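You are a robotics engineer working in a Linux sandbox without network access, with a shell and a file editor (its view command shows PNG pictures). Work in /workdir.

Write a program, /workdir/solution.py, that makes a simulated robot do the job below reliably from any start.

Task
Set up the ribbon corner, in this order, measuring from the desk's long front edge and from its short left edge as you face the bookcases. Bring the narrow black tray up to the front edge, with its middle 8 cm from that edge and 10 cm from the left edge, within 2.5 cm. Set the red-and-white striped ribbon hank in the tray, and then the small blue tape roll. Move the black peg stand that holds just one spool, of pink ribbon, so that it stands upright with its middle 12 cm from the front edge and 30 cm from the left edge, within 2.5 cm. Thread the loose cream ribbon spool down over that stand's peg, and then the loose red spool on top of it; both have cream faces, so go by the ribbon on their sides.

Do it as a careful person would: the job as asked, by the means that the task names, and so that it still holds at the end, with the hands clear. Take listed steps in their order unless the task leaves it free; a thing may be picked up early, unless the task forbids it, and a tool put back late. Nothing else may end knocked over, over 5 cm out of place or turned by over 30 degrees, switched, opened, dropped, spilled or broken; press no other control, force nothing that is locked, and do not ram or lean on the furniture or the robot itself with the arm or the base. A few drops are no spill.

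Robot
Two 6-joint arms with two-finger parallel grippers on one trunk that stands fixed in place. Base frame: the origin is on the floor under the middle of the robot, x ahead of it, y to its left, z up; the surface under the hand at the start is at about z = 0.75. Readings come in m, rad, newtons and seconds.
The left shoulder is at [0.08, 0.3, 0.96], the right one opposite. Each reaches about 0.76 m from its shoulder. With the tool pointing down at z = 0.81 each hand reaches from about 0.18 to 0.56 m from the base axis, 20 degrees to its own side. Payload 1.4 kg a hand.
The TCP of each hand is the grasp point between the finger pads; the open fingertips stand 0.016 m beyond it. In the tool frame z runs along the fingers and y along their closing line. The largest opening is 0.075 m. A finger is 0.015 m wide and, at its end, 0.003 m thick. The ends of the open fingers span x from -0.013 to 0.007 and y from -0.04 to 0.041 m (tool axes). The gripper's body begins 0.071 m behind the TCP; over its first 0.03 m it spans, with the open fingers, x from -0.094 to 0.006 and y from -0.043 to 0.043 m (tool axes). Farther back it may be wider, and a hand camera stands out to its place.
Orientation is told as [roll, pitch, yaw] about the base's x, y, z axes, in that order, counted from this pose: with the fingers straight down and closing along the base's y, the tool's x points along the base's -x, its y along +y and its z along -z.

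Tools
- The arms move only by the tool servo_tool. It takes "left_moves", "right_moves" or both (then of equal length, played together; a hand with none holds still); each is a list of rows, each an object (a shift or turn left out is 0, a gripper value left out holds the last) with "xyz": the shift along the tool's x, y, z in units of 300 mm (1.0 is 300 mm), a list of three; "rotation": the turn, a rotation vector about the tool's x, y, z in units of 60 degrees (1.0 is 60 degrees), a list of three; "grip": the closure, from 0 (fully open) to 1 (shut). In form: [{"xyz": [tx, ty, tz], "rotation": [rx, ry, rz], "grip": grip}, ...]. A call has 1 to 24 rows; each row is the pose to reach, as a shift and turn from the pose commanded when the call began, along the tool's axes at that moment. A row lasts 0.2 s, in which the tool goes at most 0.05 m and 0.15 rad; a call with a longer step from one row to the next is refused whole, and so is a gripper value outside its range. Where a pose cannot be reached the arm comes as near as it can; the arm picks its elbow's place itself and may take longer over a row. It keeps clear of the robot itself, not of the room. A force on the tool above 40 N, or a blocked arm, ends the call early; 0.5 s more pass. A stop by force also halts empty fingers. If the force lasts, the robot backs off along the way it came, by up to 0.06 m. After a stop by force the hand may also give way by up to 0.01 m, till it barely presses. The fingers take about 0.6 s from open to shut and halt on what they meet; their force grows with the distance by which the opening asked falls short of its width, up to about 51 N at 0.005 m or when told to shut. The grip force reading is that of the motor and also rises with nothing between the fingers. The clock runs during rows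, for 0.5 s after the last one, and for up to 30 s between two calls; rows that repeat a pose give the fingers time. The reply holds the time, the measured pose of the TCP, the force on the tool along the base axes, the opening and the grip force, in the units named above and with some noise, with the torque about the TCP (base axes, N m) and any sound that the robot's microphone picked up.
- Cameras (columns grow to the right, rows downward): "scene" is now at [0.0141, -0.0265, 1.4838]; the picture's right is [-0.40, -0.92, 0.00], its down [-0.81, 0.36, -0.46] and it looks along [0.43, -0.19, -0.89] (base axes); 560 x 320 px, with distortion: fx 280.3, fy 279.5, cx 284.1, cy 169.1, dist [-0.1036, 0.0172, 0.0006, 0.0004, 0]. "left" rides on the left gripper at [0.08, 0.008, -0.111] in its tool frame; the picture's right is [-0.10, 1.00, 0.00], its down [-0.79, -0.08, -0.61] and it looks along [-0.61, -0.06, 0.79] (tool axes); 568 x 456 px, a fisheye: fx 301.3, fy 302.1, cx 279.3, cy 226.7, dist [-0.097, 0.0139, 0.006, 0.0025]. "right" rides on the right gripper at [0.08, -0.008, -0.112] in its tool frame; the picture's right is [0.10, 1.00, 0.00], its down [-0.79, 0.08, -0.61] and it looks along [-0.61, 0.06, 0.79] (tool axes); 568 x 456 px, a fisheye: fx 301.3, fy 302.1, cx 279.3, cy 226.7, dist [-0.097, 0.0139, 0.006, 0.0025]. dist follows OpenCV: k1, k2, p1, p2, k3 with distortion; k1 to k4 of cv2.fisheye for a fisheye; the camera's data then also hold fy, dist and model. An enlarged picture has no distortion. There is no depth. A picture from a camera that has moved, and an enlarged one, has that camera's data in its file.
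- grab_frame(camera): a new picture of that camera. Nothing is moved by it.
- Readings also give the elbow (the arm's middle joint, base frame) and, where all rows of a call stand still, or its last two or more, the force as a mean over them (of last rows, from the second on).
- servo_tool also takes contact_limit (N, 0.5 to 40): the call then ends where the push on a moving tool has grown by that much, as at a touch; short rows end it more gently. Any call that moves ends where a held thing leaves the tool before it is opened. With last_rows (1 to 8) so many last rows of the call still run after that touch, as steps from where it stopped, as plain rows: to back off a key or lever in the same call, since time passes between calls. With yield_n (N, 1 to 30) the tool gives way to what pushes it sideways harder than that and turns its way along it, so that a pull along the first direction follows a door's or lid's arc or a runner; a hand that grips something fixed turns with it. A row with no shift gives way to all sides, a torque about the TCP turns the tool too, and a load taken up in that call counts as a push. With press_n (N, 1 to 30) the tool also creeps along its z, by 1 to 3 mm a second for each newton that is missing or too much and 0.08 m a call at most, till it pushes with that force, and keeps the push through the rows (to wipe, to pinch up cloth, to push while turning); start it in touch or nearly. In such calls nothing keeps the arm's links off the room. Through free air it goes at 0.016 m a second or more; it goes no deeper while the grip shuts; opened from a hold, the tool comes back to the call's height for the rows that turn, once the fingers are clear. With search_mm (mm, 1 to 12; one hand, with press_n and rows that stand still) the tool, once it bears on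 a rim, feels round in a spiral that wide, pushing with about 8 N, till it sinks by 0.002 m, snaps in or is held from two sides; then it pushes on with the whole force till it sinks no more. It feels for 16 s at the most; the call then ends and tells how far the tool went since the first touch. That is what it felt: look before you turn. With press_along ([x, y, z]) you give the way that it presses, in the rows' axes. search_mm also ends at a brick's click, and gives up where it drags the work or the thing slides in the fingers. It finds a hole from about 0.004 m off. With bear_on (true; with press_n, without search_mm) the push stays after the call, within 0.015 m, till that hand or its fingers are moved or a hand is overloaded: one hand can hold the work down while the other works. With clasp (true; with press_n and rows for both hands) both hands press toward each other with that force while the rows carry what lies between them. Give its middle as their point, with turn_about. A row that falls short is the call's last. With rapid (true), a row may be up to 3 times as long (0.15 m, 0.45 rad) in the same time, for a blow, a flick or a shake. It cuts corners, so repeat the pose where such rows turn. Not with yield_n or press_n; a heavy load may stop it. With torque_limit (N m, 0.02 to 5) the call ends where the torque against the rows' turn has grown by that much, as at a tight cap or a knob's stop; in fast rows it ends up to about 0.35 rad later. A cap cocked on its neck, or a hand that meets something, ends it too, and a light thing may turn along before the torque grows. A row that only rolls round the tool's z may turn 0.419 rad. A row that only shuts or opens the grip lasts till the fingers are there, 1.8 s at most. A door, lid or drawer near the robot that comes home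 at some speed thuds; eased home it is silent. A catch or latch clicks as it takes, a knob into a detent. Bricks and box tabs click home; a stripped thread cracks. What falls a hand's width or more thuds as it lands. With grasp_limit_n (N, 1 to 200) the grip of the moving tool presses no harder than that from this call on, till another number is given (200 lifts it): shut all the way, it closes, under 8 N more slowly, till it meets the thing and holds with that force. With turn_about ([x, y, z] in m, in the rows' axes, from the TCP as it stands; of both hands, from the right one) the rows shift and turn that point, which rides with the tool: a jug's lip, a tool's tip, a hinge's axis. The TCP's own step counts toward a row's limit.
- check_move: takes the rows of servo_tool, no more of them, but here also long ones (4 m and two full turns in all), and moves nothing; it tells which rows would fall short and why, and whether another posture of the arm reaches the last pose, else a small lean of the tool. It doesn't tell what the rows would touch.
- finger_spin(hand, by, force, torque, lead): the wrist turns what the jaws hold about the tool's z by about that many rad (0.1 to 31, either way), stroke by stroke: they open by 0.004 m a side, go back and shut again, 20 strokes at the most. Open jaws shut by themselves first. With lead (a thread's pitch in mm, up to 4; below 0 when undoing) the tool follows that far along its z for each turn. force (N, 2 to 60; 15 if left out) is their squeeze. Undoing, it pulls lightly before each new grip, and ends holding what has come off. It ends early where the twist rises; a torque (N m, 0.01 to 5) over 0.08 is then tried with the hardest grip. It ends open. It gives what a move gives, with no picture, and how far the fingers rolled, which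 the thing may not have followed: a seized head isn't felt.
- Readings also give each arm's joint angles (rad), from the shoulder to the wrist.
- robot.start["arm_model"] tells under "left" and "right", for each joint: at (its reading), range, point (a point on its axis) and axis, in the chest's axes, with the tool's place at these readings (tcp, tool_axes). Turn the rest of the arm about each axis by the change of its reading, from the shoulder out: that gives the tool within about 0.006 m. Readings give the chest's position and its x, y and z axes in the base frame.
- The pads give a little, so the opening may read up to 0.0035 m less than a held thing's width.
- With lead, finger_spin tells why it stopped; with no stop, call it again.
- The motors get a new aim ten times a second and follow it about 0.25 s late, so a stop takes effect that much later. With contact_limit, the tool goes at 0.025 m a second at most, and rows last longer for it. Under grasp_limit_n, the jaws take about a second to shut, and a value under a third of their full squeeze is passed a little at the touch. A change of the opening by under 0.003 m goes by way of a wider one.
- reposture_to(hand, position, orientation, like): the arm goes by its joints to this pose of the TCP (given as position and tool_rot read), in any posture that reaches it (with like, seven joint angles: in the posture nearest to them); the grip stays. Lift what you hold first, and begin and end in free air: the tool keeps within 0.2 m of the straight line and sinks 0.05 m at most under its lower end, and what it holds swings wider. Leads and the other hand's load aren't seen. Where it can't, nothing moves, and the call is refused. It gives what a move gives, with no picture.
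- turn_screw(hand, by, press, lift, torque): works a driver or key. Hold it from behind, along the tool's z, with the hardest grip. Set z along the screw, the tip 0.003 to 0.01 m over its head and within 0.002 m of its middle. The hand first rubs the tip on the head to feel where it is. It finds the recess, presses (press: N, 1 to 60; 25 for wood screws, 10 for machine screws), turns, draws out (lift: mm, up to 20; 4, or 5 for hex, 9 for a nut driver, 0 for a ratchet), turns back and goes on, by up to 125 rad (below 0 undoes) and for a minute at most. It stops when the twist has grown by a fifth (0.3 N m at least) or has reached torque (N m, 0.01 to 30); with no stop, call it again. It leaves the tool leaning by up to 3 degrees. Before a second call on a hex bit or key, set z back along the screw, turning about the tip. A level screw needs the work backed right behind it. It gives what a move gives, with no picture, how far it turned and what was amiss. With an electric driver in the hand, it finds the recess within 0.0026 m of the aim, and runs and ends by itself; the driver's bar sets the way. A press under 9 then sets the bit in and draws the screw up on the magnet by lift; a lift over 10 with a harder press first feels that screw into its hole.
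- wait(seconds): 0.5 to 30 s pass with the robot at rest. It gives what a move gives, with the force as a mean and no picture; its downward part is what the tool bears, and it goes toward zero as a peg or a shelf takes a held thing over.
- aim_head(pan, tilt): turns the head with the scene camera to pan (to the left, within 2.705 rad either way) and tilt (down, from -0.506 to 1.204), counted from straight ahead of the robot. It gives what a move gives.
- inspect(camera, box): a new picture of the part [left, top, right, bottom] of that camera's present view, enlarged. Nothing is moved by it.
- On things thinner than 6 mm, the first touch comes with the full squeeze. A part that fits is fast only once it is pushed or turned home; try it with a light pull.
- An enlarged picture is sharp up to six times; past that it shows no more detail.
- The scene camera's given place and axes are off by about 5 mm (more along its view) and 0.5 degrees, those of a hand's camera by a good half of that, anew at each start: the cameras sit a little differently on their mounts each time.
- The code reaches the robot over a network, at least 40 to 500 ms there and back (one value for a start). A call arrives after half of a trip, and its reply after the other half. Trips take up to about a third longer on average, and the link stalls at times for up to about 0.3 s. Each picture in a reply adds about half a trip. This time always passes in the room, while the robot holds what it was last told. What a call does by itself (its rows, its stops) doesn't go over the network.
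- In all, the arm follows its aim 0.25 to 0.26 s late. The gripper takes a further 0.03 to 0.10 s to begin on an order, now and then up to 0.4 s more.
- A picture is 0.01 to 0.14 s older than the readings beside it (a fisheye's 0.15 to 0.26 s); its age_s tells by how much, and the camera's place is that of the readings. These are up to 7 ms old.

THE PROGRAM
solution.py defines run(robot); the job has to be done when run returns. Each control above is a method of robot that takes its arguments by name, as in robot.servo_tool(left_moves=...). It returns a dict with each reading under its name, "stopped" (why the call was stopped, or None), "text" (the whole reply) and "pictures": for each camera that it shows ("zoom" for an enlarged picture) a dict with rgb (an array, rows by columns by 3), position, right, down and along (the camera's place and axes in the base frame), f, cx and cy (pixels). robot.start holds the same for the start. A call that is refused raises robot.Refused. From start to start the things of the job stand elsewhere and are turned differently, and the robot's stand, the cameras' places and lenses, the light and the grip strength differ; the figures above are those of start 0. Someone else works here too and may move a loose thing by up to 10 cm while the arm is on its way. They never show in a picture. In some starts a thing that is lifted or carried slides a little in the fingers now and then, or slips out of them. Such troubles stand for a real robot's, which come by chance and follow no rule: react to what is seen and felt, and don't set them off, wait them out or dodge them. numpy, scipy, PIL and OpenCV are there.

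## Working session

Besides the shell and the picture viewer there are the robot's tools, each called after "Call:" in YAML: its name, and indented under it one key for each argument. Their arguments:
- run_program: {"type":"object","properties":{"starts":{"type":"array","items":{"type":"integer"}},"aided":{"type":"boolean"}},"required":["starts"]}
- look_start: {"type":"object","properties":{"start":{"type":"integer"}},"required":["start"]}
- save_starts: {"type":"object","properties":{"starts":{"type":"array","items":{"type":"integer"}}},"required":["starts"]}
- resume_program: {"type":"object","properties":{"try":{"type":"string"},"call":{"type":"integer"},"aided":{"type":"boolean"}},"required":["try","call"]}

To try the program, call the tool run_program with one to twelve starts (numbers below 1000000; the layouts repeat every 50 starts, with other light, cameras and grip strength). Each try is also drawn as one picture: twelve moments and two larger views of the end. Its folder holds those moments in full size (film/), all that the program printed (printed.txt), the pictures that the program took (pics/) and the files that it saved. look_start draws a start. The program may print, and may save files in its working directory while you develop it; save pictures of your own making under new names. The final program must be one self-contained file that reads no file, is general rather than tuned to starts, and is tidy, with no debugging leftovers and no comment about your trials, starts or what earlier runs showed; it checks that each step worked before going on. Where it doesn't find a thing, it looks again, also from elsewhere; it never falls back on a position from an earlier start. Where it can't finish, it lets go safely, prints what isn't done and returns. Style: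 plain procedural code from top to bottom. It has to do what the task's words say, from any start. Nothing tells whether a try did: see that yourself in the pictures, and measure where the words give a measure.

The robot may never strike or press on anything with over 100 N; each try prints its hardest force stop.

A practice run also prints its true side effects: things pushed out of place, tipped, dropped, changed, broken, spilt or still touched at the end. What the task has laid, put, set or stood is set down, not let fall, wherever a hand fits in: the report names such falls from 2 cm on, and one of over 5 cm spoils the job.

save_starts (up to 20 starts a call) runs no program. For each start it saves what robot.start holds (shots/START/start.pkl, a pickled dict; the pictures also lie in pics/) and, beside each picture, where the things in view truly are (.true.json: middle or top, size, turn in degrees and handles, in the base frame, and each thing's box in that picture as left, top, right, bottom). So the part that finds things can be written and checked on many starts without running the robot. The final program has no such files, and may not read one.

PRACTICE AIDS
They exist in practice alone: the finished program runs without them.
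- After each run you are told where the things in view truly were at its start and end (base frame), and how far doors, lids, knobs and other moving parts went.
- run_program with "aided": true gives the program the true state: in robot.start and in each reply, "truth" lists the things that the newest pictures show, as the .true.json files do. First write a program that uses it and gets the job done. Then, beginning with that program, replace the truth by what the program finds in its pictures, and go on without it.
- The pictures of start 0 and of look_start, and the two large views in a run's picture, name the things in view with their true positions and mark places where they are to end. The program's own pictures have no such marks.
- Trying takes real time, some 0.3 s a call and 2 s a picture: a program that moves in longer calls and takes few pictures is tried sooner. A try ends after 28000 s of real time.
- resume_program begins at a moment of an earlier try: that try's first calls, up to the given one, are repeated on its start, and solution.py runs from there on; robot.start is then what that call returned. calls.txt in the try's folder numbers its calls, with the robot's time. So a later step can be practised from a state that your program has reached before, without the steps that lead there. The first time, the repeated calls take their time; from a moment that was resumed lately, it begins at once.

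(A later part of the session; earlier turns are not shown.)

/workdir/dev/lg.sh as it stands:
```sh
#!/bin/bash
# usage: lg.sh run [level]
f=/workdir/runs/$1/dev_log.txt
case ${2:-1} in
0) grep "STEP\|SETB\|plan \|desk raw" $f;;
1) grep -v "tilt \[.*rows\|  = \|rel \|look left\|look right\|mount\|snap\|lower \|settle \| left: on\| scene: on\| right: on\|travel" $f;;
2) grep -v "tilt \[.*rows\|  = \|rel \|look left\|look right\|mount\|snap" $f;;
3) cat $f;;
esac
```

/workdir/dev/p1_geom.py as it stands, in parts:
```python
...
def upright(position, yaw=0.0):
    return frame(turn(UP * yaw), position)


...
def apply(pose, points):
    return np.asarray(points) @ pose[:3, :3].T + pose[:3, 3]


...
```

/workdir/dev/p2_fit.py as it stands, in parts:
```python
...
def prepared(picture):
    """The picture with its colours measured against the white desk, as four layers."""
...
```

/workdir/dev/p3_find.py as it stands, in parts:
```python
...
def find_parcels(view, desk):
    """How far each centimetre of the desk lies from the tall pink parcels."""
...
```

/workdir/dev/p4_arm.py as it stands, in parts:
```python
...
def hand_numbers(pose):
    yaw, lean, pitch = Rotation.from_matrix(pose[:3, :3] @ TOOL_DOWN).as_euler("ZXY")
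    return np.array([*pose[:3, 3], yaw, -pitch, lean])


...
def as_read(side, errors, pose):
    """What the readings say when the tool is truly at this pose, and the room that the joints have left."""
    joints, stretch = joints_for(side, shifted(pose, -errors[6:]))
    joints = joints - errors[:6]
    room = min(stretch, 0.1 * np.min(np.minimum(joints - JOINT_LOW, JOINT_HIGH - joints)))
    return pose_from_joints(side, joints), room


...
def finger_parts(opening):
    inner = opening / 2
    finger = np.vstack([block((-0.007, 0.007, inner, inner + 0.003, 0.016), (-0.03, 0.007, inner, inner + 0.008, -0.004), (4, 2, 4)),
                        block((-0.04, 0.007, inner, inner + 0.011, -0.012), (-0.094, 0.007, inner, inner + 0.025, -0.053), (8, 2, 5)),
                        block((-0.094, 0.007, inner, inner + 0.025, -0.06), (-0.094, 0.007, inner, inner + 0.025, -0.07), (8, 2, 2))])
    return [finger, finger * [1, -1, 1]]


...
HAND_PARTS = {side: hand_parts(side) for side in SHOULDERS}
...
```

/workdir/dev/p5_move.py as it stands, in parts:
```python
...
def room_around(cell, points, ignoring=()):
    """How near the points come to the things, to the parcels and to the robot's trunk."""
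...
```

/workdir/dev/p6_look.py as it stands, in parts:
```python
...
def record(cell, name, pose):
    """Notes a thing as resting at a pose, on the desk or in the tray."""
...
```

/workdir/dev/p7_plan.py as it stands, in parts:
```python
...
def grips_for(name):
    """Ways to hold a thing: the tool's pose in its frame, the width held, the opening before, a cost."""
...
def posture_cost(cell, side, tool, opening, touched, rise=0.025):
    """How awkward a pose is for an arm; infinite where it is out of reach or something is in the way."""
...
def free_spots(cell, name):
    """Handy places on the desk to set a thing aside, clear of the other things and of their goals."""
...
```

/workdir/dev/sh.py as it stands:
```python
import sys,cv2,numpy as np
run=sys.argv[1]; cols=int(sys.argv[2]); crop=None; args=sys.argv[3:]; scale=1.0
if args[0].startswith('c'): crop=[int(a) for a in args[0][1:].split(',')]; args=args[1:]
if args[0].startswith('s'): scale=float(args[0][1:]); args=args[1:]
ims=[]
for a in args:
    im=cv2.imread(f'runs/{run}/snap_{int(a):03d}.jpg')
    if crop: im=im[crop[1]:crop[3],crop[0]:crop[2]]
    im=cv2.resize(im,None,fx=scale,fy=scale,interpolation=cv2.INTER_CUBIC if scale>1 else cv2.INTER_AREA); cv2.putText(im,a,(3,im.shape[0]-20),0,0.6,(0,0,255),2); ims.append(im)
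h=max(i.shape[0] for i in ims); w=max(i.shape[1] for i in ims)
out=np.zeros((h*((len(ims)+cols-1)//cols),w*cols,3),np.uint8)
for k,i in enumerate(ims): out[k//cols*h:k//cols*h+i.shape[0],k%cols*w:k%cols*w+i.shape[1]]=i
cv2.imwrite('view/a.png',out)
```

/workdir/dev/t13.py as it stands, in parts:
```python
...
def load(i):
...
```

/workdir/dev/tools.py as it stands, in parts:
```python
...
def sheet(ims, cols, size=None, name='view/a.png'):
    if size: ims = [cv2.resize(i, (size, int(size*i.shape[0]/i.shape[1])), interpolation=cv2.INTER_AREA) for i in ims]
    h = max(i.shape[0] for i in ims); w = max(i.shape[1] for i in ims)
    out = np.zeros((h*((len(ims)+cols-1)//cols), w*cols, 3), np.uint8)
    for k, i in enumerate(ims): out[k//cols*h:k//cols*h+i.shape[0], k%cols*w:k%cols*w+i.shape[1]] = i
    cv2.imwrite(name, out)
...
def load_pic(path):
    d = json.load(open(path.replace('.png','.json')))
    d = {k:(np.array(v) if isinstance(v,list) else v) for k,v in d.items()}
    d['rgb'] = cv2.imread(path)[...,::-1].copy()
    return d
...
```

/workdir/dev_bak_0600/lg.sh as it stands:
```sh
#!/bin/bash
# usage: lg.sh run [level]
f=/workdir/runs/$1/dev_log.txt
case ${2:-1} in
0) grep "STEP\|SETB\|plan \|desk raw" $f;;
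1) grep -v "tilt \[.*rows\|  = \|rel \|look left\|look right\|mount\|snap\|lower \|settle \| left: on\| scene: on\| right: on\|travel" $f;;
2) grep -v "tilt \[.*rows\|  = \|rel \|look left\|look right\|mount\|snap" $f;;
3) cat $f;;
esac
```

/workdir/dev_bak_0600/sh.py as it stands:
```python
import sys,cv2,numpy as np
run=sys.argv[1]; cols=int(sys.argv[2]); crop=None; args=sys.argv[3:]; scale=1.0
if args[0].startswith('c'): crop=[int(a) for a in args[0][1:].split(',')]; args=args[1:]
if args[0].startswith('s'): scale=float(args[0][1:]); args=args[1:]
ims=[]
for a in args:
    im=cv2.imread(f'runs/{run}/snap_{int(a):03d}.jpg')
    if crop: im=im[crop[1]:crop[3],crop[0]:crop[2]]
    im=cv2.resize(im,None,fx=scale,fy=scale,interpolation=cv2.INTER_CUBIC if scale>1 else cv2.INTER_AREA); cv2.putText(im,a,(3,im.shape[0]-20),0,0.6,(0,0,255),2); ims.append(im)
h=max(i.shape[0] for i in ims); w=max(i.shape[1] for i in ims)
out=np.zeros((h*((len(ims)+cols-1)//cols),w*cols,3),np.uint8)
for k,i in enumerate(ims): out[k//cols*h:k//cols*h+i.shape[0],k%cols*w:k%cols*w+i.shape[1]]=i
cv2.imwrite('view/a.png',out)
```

View /workdir/view/a.png

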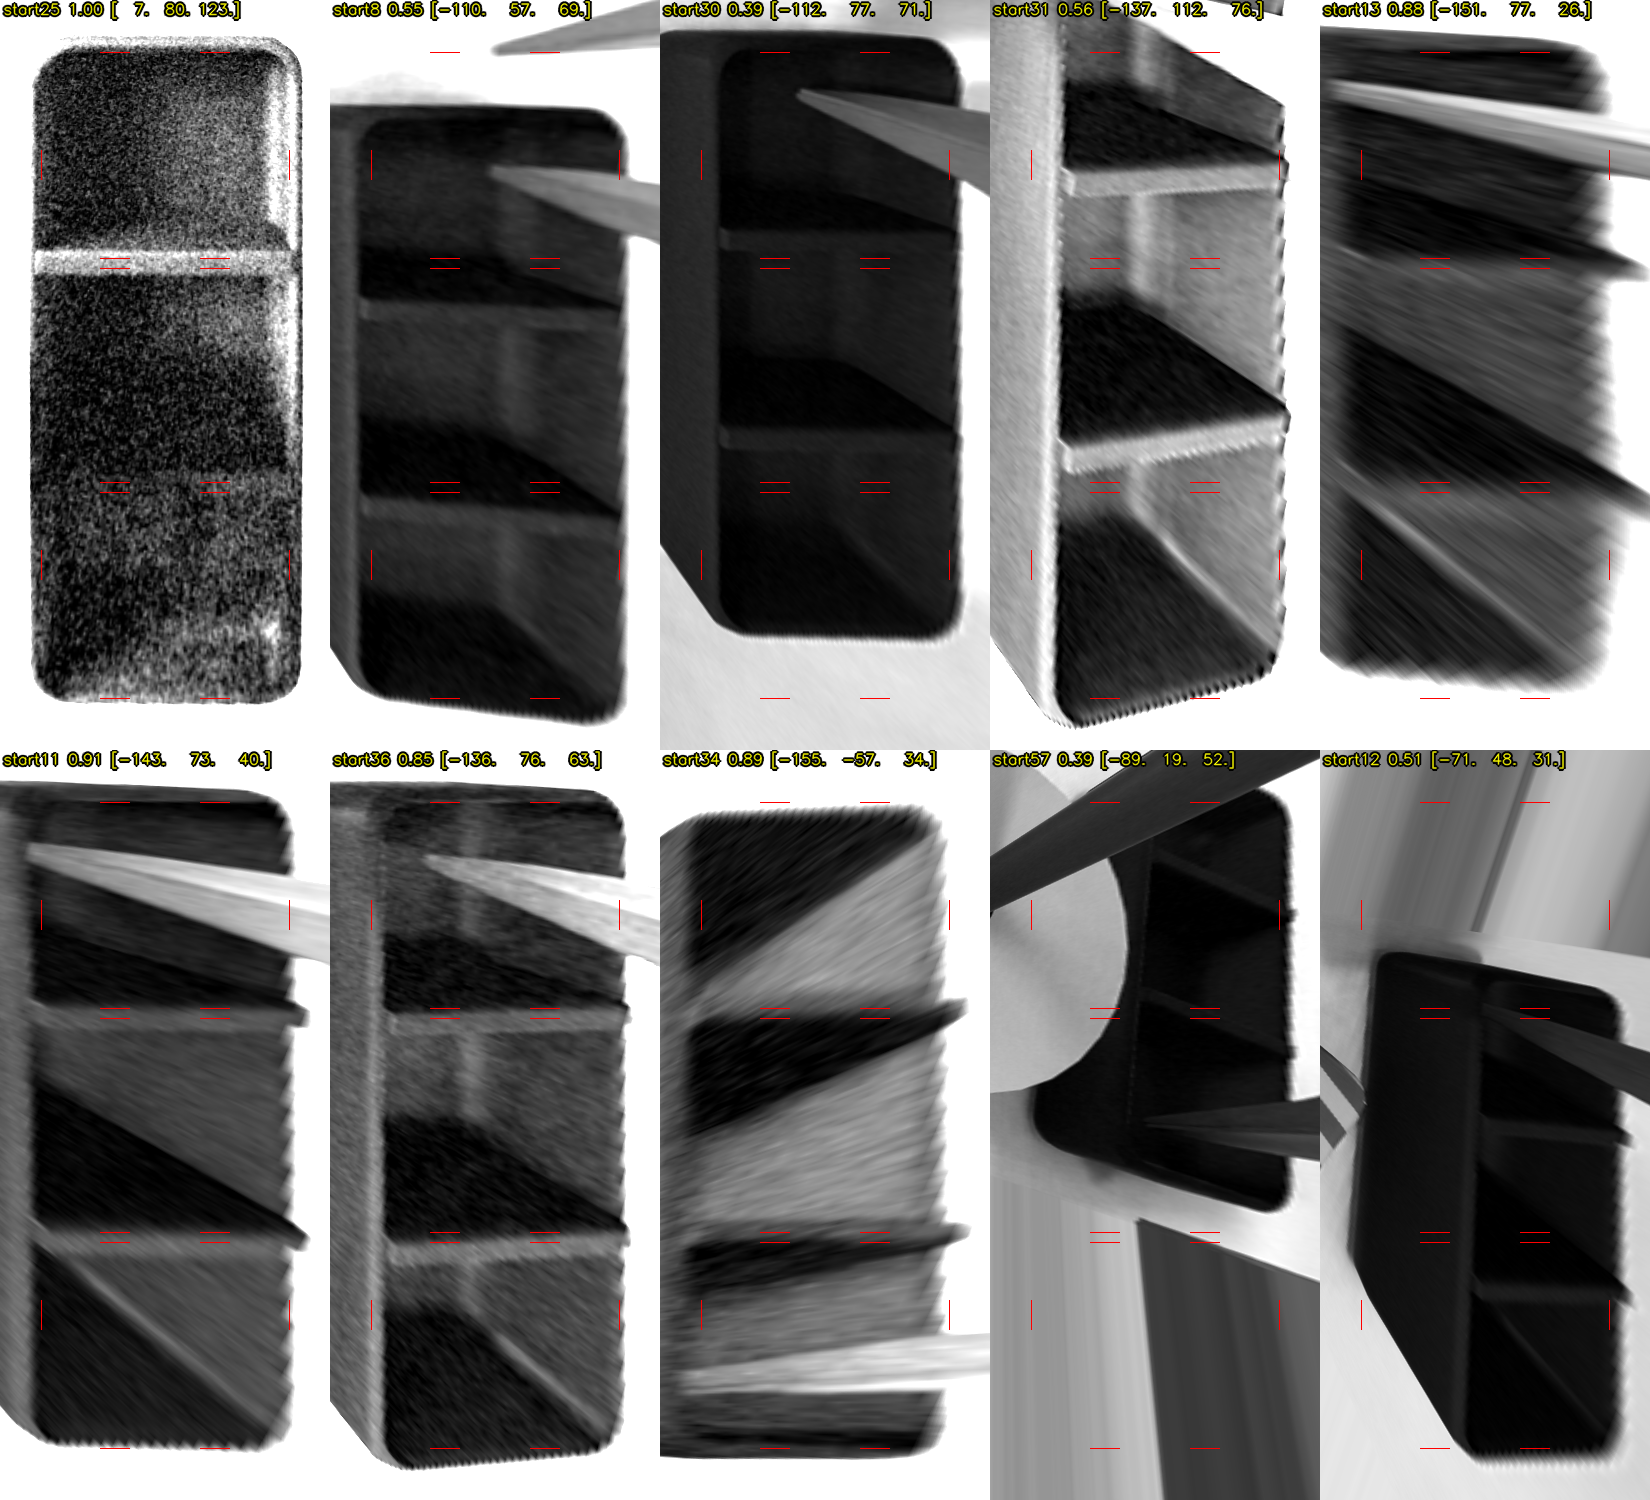

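```bash
cd /workdir && dev/lg.sh 027_start34 0 | cut -c1-170 | head -30; grep "  = " runs/027_start34/dev_log.txt | sed -n 7,12p; echo; dev/lg.sh 027_start36 0 | cut -c1-170; echo; dev/lg.sh 027_start11 0 | cut -c1-170 | tail -14
```

```text
   7.1 desk raw [0.3375 0.2599] 0.017 closer (array([0.3357, 0.2599]), np.float64(0.009))
   7.1 STEP tray
   7.1  plan tray: cost 1.74 left pick [0.63  0.024 0.773 0.008 0.785 0.   ] place [0.401 0.095 0.773 0.009 0.785 0.   ] width 0.003
  48.1 STEP hank
  48.1  plan hank: cost inf 
  48.1  plan hank: cost inf 
  48.1  plan roll: cost 1.10 left pick [ 0.546  0.099  0.77  -0.     0.489  0.   ] place [0.526 0.062 0.77  0.009 0.489 0.   ] width 0.036
  81.9 STEP hank
  81.9  plan hank: cost inf 
  81.9  plan hank: cost inf 
  81.9  plan roll: cost 1.03 left pick [ 0.529  0.057  0.77  -0.     0.489  0.   ] place [0.526 0.062 0.77  0.009 0.489 0.   ] width 0.036
 116.9 STEP hank
 116.9  plan hank: cost inf 
 116.9  plan hank: cost inf 
 116.9  plan roll: cost 1.03 left pick [ 0.531  0.056  0.77  -0.     0.489  0.   ] place [0.526 0.062 0.77  0.009 0.489 0.   ] width 0.036
 152.3 STEP hank
 152.3  plan hank: cost inf 
 152.3  plan hank: cost inf 
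 152.3  plan roll: cost 1.04 left pick [ 0.532  0.056  0.77  -0.     0.489  0.   ] place [0.526 0.062 0.77  0.009 0.489 0.   ] width 0.036
 158.2 SETBACK the roll is not where it was
 164.0 STEP hank
 164.0  plan hank: cost inf 
 164.0  plan hank: cost inf 
 164.0  plan stand: cost 0.86 right pick [ 0.569 -0.085  0.872 -0.     0.663  0.   ] place [ 0.434 -0.059  0.872  0.009  0.663  0.   ] width 0.008
 207.7 STEP hank
 207.7  plan hank: cost inf 
 207.7  plan hank: cost inf 
 207.7  plan stand: cost 0.21 right pick [ 0.438 -0.059  0.872  1.309  0.262  0.   ] place [ 0.438 -0.06   0.872  1.318  0.262 -0.   ] width 0.008
 249.1 STEP hank
 249.1  plan hank: cost inf 
  48.1   = tray [0.4244 0.156  0.7582] yaw 0.8 rel [ 0.0877 -0.1047]
  48.1   = stand [ 0.573  -0.0852  0.75  ] yaw 0.0 rel [ 0.2342 -0.3472]
  48.1   = roll [0.5474 0.0992 0.7581] yaw 0.0 rel [ 0.2102 -0.1626]
  48.1   = hank [0.6163 0.2502 0.7575] yaw 1.6 rel [ 0.2805 -0.0122]
  48.1   = cream spool [ 0.5511 -0.1709  0.7615] yaw 0.0 rel [ 0.2116 -0.4327]
  48.1   = red spool [ 0.4466 -0.1844  0.7615] yaw 0.0 rel [ 0.107  -0.4453]

   7.1 desk raw [0.3209 0.2554] 0.004 closer (array([0.3209, 0.2534]), np.float64(0.004))
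   7.1 STEP tray
   7.1  plan tray: cost 1.04 left pick [0.654 0.175 0.774 0.004 0.663 0.   ] place [0.397 0.22  0.774 0.004 0.663 0.   ] width 0.003
  52.2 STEP hank
  52.2  plan hank: cost 0.46 left pick [0.579 0.161 0.773 0.626 0.489 0.   ] place [ 0.403  0.113  0.777 -1.568  0.489  0.   ] width 0.047
 123.1 STEP roll
 123.1  plan roll: cost 0.35 left pick [ 0.556  0.025  0.77  -0.524  0.489  0.   ] place [ 0.404  0.199  0.774 -1.549  0.489  0.   ] width 0.036
 173.4 STEP stand
 173.4  plan stand: cost 0.50 right pick [ 0.605 -0.07   0.872  0.524  0.663  0.   ] place [ 0.438 -0.048  0.872  0.528  0.663  0.   ] width 0.008
 218.3 STEP cream spool
 218.3  plan cream spool: cost 3.17 right pick [ 0.569 -0.186  0.77   2.094 -0.35   0.   ] place [ 0.442 -0.048  0.801 -1.309 -0.35   0.   ] width 0.068
 257.2 SETBACK row 1 steps farther than a row can; nothing moved
 279.6 STEP cream spool
 279.6  plan cream spool: cost 3.19 right pick [ 0.568 -0.187  0.77   2.094 -0.35   0.   ] place [ 0.442 -0.048  0.801 -1.309 -0.35   0.   ] width 0.068
 309.7 SETBACK there is no clear way for the right hand
 328.9 STEP cream spool
 328.9  plan cream spool: cost 3.19 right pick [ 0.569 -0.186  0.77   2.094 -0.35   0.   ] place [ 0.442 -0.048  0.801 -1.309 -0.35   0.   ] width 0.068
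 365.6 SETBACK row 1 steps farther than a row can; nothing moved
 388.0 STEP cream spool
 388.0  plan cream spool: cost 3.19 right pick [ 0.567 -0.186  0.77   2.094 -0.35   0.   ] place [ 0.442 -0.048  0.801 -1.309 -0.35   0.   ] width 0.068
 418.9 SETBACK there is no clear way for the right hand
 439.1 STEP cream spool
 439.1  plan cream spool: cost 3.19 right pick [ 0.567 -0.187  0.77   2.094 -0.35   0.   ] place [ 0.442 -0.048  0.801 -1.309 -0.35   0.   ] width 0.068
 471.5 SETBACK there is no clear way for the right hand
 490.8 STEP cream spool
 490.8  plan cream spool: cost 3.13 right pick [ 0.565 -0.188  0.77  -1.571 -0.35   0.   ] place [ 0.442 -0.048  0.801 -1.309 -0.35   0.   ] width 0.068
 555.8 STEP red spool
 555.8  plan red spool: cost 3.09 right pick [ 0.372 -0.185  0.77  -1.309 -0.35   0.   ] place [ 0.442 -0.048  0.824 -1.309 -0.35   0.   ] width 0.068

 637.5 STEP roll
 637.5  plan roll: cost 0.00 left pick [ 0.417  0.042  0.769 -1.571 -0.     0.   ] place [ 0.43   0.168  0.773 -1.547 -0.     0.   ] width 0.036
 705.6 SETBACK the roll does not go into the tray
 720.9 STEP roll
 720.9  plan roll: cost 0.00 left pick [ 0.414  0.041  0.769 -1.571 -0.     0.   ] place [ 0.43   0.168  0.773 -1.545 -0.     0.   ] width 0.036
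 767.4 STEP stand
 767.4  plan stand: cost 0.62 right pick [ 0.617 -0.034  0.871  0.524  0.785  0.   ] place [0.458 0.005 0.871 0.528 0.785 0.   ] width 0.008
 812.8 STEP cream spool
 812.8  plan cream spool: cost 4.19 right pick [ 0.595 -0.141  0.77   2.356 -0.35   0.   ] place [ 0.463  0.008  0.801 -1.309 -0.35   0.   ] width 0.068
 844.1 SETBACK there is no clear way for the right hand
 864.5 STEP cream spool
 864.5  plan cream spool: cost 4.15 right pick [ 0.597 -0.141  0.77  -1.571 -0.35   0.   ] place [ 0.463  0.008  0.801 -1.309 -0.35   0.   ] width 0.068
 933.6 STEP red spool
 933.6  plan red spool: cost 2.93 right pick [ 0.394 -0.098  0.77  -1.309 -0.35   0.   ] place [ 0.463  0.008  0.824 -1.309 -0.35   0.   ] width 0.068
```

```bash
cd /workdir && cat > dev/t29.py <<'EOF'
import sys; A=sys.argv[1:]; sys.argv=sys.argv[:1]
exec(open('dev/t13.py').read())
cell=load(34)
v=prepared(load_pic('runs/027_start34/pics/007_scene.png'))
cell['desk']=upright([0.3357,0.2599,0.75],0.009)
cell['parcels']=find_parcels(v,cell['desk'])
for n,p in (('tray',[0.4244,0.156]),('stand',[0.573,-0.0852]),('roll',[0.5474,0.0992]),('hank',[0.6163,0.2502])): record(cell,n,upright([*p,0.76],0.02))
for g in grips_for('hank'):
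    t=cell['things']['hank']@g['tool']; c=posture_cost(cell,'left',t,g['opening'],['hank'])
    print(np.degrees(hand_numbers(t)[3:5]).round(),g['width'],round(c,2),round(as_read('left',np.zeros(9),t)[1],3),round(room_around(cell,apply(t,np.vstack(finger_parts(g['opening'])+HAND_PARTS['left'])),['hank']),3))
print(len(free_spots(cell,'hank')))
im=np.clip((cell['parcels']+0.025)*1500,0,255).astype(np.uint8)[::-1]
sheet([v['rgb'][...,::-1],cv2.cvtColor(cv2.resize(im,None,fx=4,fy=4,interpolation=0),8)],2)
EOF
python3 dev/t29.py | head -30
```

```text
[ 1. -0.] 0.0276 inf -0.07 0.114
[ 1. 15.] 0.0276 inf -0.007 0.097
[ 1. 28.] 0.0276 0 0.049 0.066
[ 1. 38.] 0.0276 0 0.092 0.042
[ 1. 45.] 0.0276 0 0.119 0.029
[ 1. 50.] 0.0276 0.91 0.121 0.021
[-179.   -0.] 0.0276 inf -0.097 0.091
[-179.   15.] 0.0276 inf -0.099 0.105
[-179.   28.] 0.0276 inf -0.102 0.111
[-179.   38.] 0.0276 inf -0.143 0.115
[-179.   45.] 0.0276 inf -0.17 0.118
[-179.   50.] 0.0276 inf -0.189 0.119
[91. -0.] 0.047 inf -0.024 0.123
[91. 15.] 0.047 inf -0.031 0.095
[91. 28.] 0.047 inf -0.041 0.067
[91. 38.] 0.047 inf -0.053 0.046
[91. 45.] 0.047 inf -0.063 0.036
[91. 50.] 0.047 inf -0.071 0.033
[-89.  -0.] 0.047 inf -0.034 0.07
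[-89.  15.] 0.047 inf -0.026 0.096
[-89.  28.] 0.047 inf -0.023 0.111
[-89.  38.] 0.047 inf -0.025 0.122
[-89.  45.] 0.047 inf -0.028 0.125
[-89.  50.] 0.047 inf -0.032 0.127
80
```

View /workdir/view/a.png

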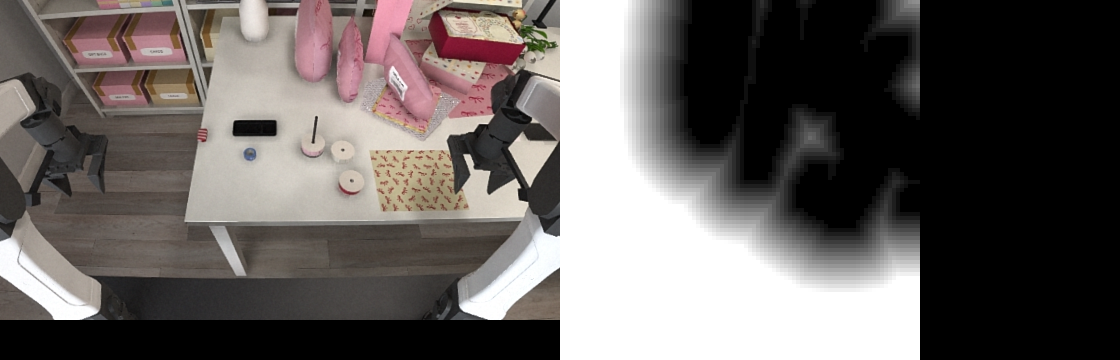

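```bash
cd /workdir && t=$(grep SETBACK runs/027_start25/dev_log.txt | awk '{print $1}'); awk -v t=$t '$1>=t-22 && $1<=t+26' runs/027_start25/dev_log.txt | grep -v "tilt \[\|look \|lower \|rel " | cut -c1-170
```

```text
 258.0   settle right n=0 miss=[1.5 0.  0.3] twist=0.1
 258.0     snap 57 cream spool 0.96
 258.0   at grip: seen=True miss [-1.1  1.4 -0.1]
 259.7   shut: 0.0668 force 31.8
 261.2     snap 58 cream spool 0.98
 261.2    in hand cream spool: [-1.6  0.  -0.5] rot [ 0.  -0.1  0. ] at [-3.6  0.3  7.1]
 261.2  travel right to [ 0.343  0.011  0.931 -1.047 -0.285  0.   ] z=0.931 stops=2 cost=0.18
 267.8     snap 59 spool 0.81
 267.8     snap 59 peg 0.99
 267.8    left: on stand [ -4.4   5.3 163. ] axis [-0.2  0.8] stand [0.3457 0.0077 0.7484] shares 0.81 0.99
 267.8     snap 60 spool 0.56
 267.8     snap 60 peg 1.00
 267.8    scene: on stand [  1.    0.2 159.4] axis [-1.2  0.3] stand [0.3448 0.0096 0.7501] shares 0.56 1.00
 267.8   spool at [ -1.41   0.14 160.61] (scene z 163.8) force [1.0, 0.9, 0.8]
 269.5   settle right n=1 miss=[ 0.1 -1.2  0.6] twist=0.3
 269.5     snap 61 spool 0.82
 269.5     snap 61 peg 1.00
 269.5    left: on stand [ -2.9   5.8 156. ] axis [0.1 1.1] stand [0.3457 0.0077 0.7484] shares 0.82 1.00
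 269.5     snap 62 spool 0.50
 269.5     snap 62 peg 1.00
 269.5    scene: on stand [ -0.    1.2 154.2] axis [-0.6  0.3] stand [0.3448 0.0096 0.7501] shares 0.50 1.00
 269.5   spool at [ -0.21   1.18 153.73] (scene z 154.5) force [0.4, 0.0, 1.0]
 274.5     snap 63 spool 0.82
 274.5     snap 63 peg 1.00
 274.5    left: on stand [ -3.5   4.1 143. ] axis [0.2 1.1] stand [0.3458 0.0077 0.7484] shares 0.82 1.00
 274.5     snap 64 spool 0.49
 274.5     snap 64 peg 1.00
 274.5     snap 65 cream spool 0.92
 274.5    in hand cream spool: [-0.7  0.  -0.1] rot [0.  0.1 0. ] at [-4.3  0.3  7. ]
 274.5     snap 66 spool 0.83
 274.5     snap 66 peg 1.00
 274.5    left: on stand [ -3.3   3.9 142.9] axis [0.2 1.1] stand [0.3457 0.0076 0.7484] shares 0.83 1.00
 274.5     snap 67 spool 0.46
 274.5     snap 67 peg 1.00
 274.5     snap 68 cream spool 0.93
 274.5    in hand cream spool: [0.  0.  0.1] rot [0. 0. 0.] at [-4.3  0.3  7.1]
 274.5     snap 69 spool 0.85
 274.5     snap 69 peg 1.00
 274.5    left: on stand [ -3.2   3.8 142.9] axis [0.2 1.1] stand [0.3458 0.0076 0.7484] shares 0.85 1.00
 274.5     snap 70 spool 0.44
 274.5     snap 70 peg 1.00
 274.5     snap 71 cream spool 0.93
 274.5    in hand cream spool: [ 0.  0. -0.] rot [0. 0. 0.] at [-4.3  0.2  7.1]
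 274.5 SETBACK the spool and the peg are not both in sight
 274.5  travel right to [ 0.474 -0.111  0.79  -1.048 -0.282  0.002] z=0.925 stops=2 cost=0.29
 285.2   settle right n=1 miss=[-1.1 -0.4  0.3] twist=0.2
 289.6  travel left to [ 0.33  0.43  0.92 -0.   -0.    0.  ] z=0.992 stops=2 cost=0.32
 295.1  travel right to [ 0.33 -0.43  0.92 -0.   -0.    0.  ] z=0.920 stops=2 cost=0.35
 300.3     snap 72 tray 1.00
 300.3     snap 72 hank 0.79
 300.3     snap 72 roll 0.88
 300.3     snap 72 stand 0.97
 300.3     snap 72 cream spool 0.76
 300.3     snap 72 red spool 0.99
 300.3 STEP cream spool
 300.3  plan cream spool: cost 2.92 right pick [ 0.475 -0.113  0.77  -1.047 -0.28   0.   ] place [ 0.345  0.009  0.801 -1.047 -0.28   0.   ] width 0.068
 300.3  travel left to [ 0.275  0.113  0.992 -1.047  0.785  0.   ] z=0.992 stops=2 cost=0.32
```

```bash
cd /workdir && python3 dev/sh.py 027_start25 3 60 64 70 63 66 58; grep "scene: on stand" runs/02[67]*/dev_log.txt | awk '{print substr($1,10,7), $(NF-1)}' | awk '{a[$1]=a[$1]" "$2} END {for (k in a) print k, a[k]}'
```

```text
start8/  0.81 0.96 0.95 0.93 0.88 0.86 0.86 0.86
start25  0.56 0.50 0.56 0.58 0.53 0.60 0.65 0.67 0.70 0.73 0.70
start71  0.90 0.89 0.86 0.85 0.85 0.85 0.79 0.84 0.85 0.83
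start36  0.86 0.90 0.95 0.99 0.71 0.74 0.75 0.76 0.73 0.74 0.75 0.73 0.76
start57  0.87 0.90 0.91 0.95 0.88 0.87 0.86 0.83
start11  0.95 0.98 0.94 0.91 0.66 0.77 0.80 0.79
start30  0.82 0.80 0.88 0.82 0.81 0.80 0.73 0.84 0.81 0.75 0.77 0.78 0.78 0.80 0.85
start12  0.84 0.85 0.86 0.90 0.85 0.86 0.81 0.80 0.82 0.85
start31  0.95 0.97 0.99 0.95 0.83 0.67 0.73 0.76
start13  0.93 0.89 0.95 0.95 0.95 0.95 0.82 0.89 0.84 0.88 0.85 0.83
```

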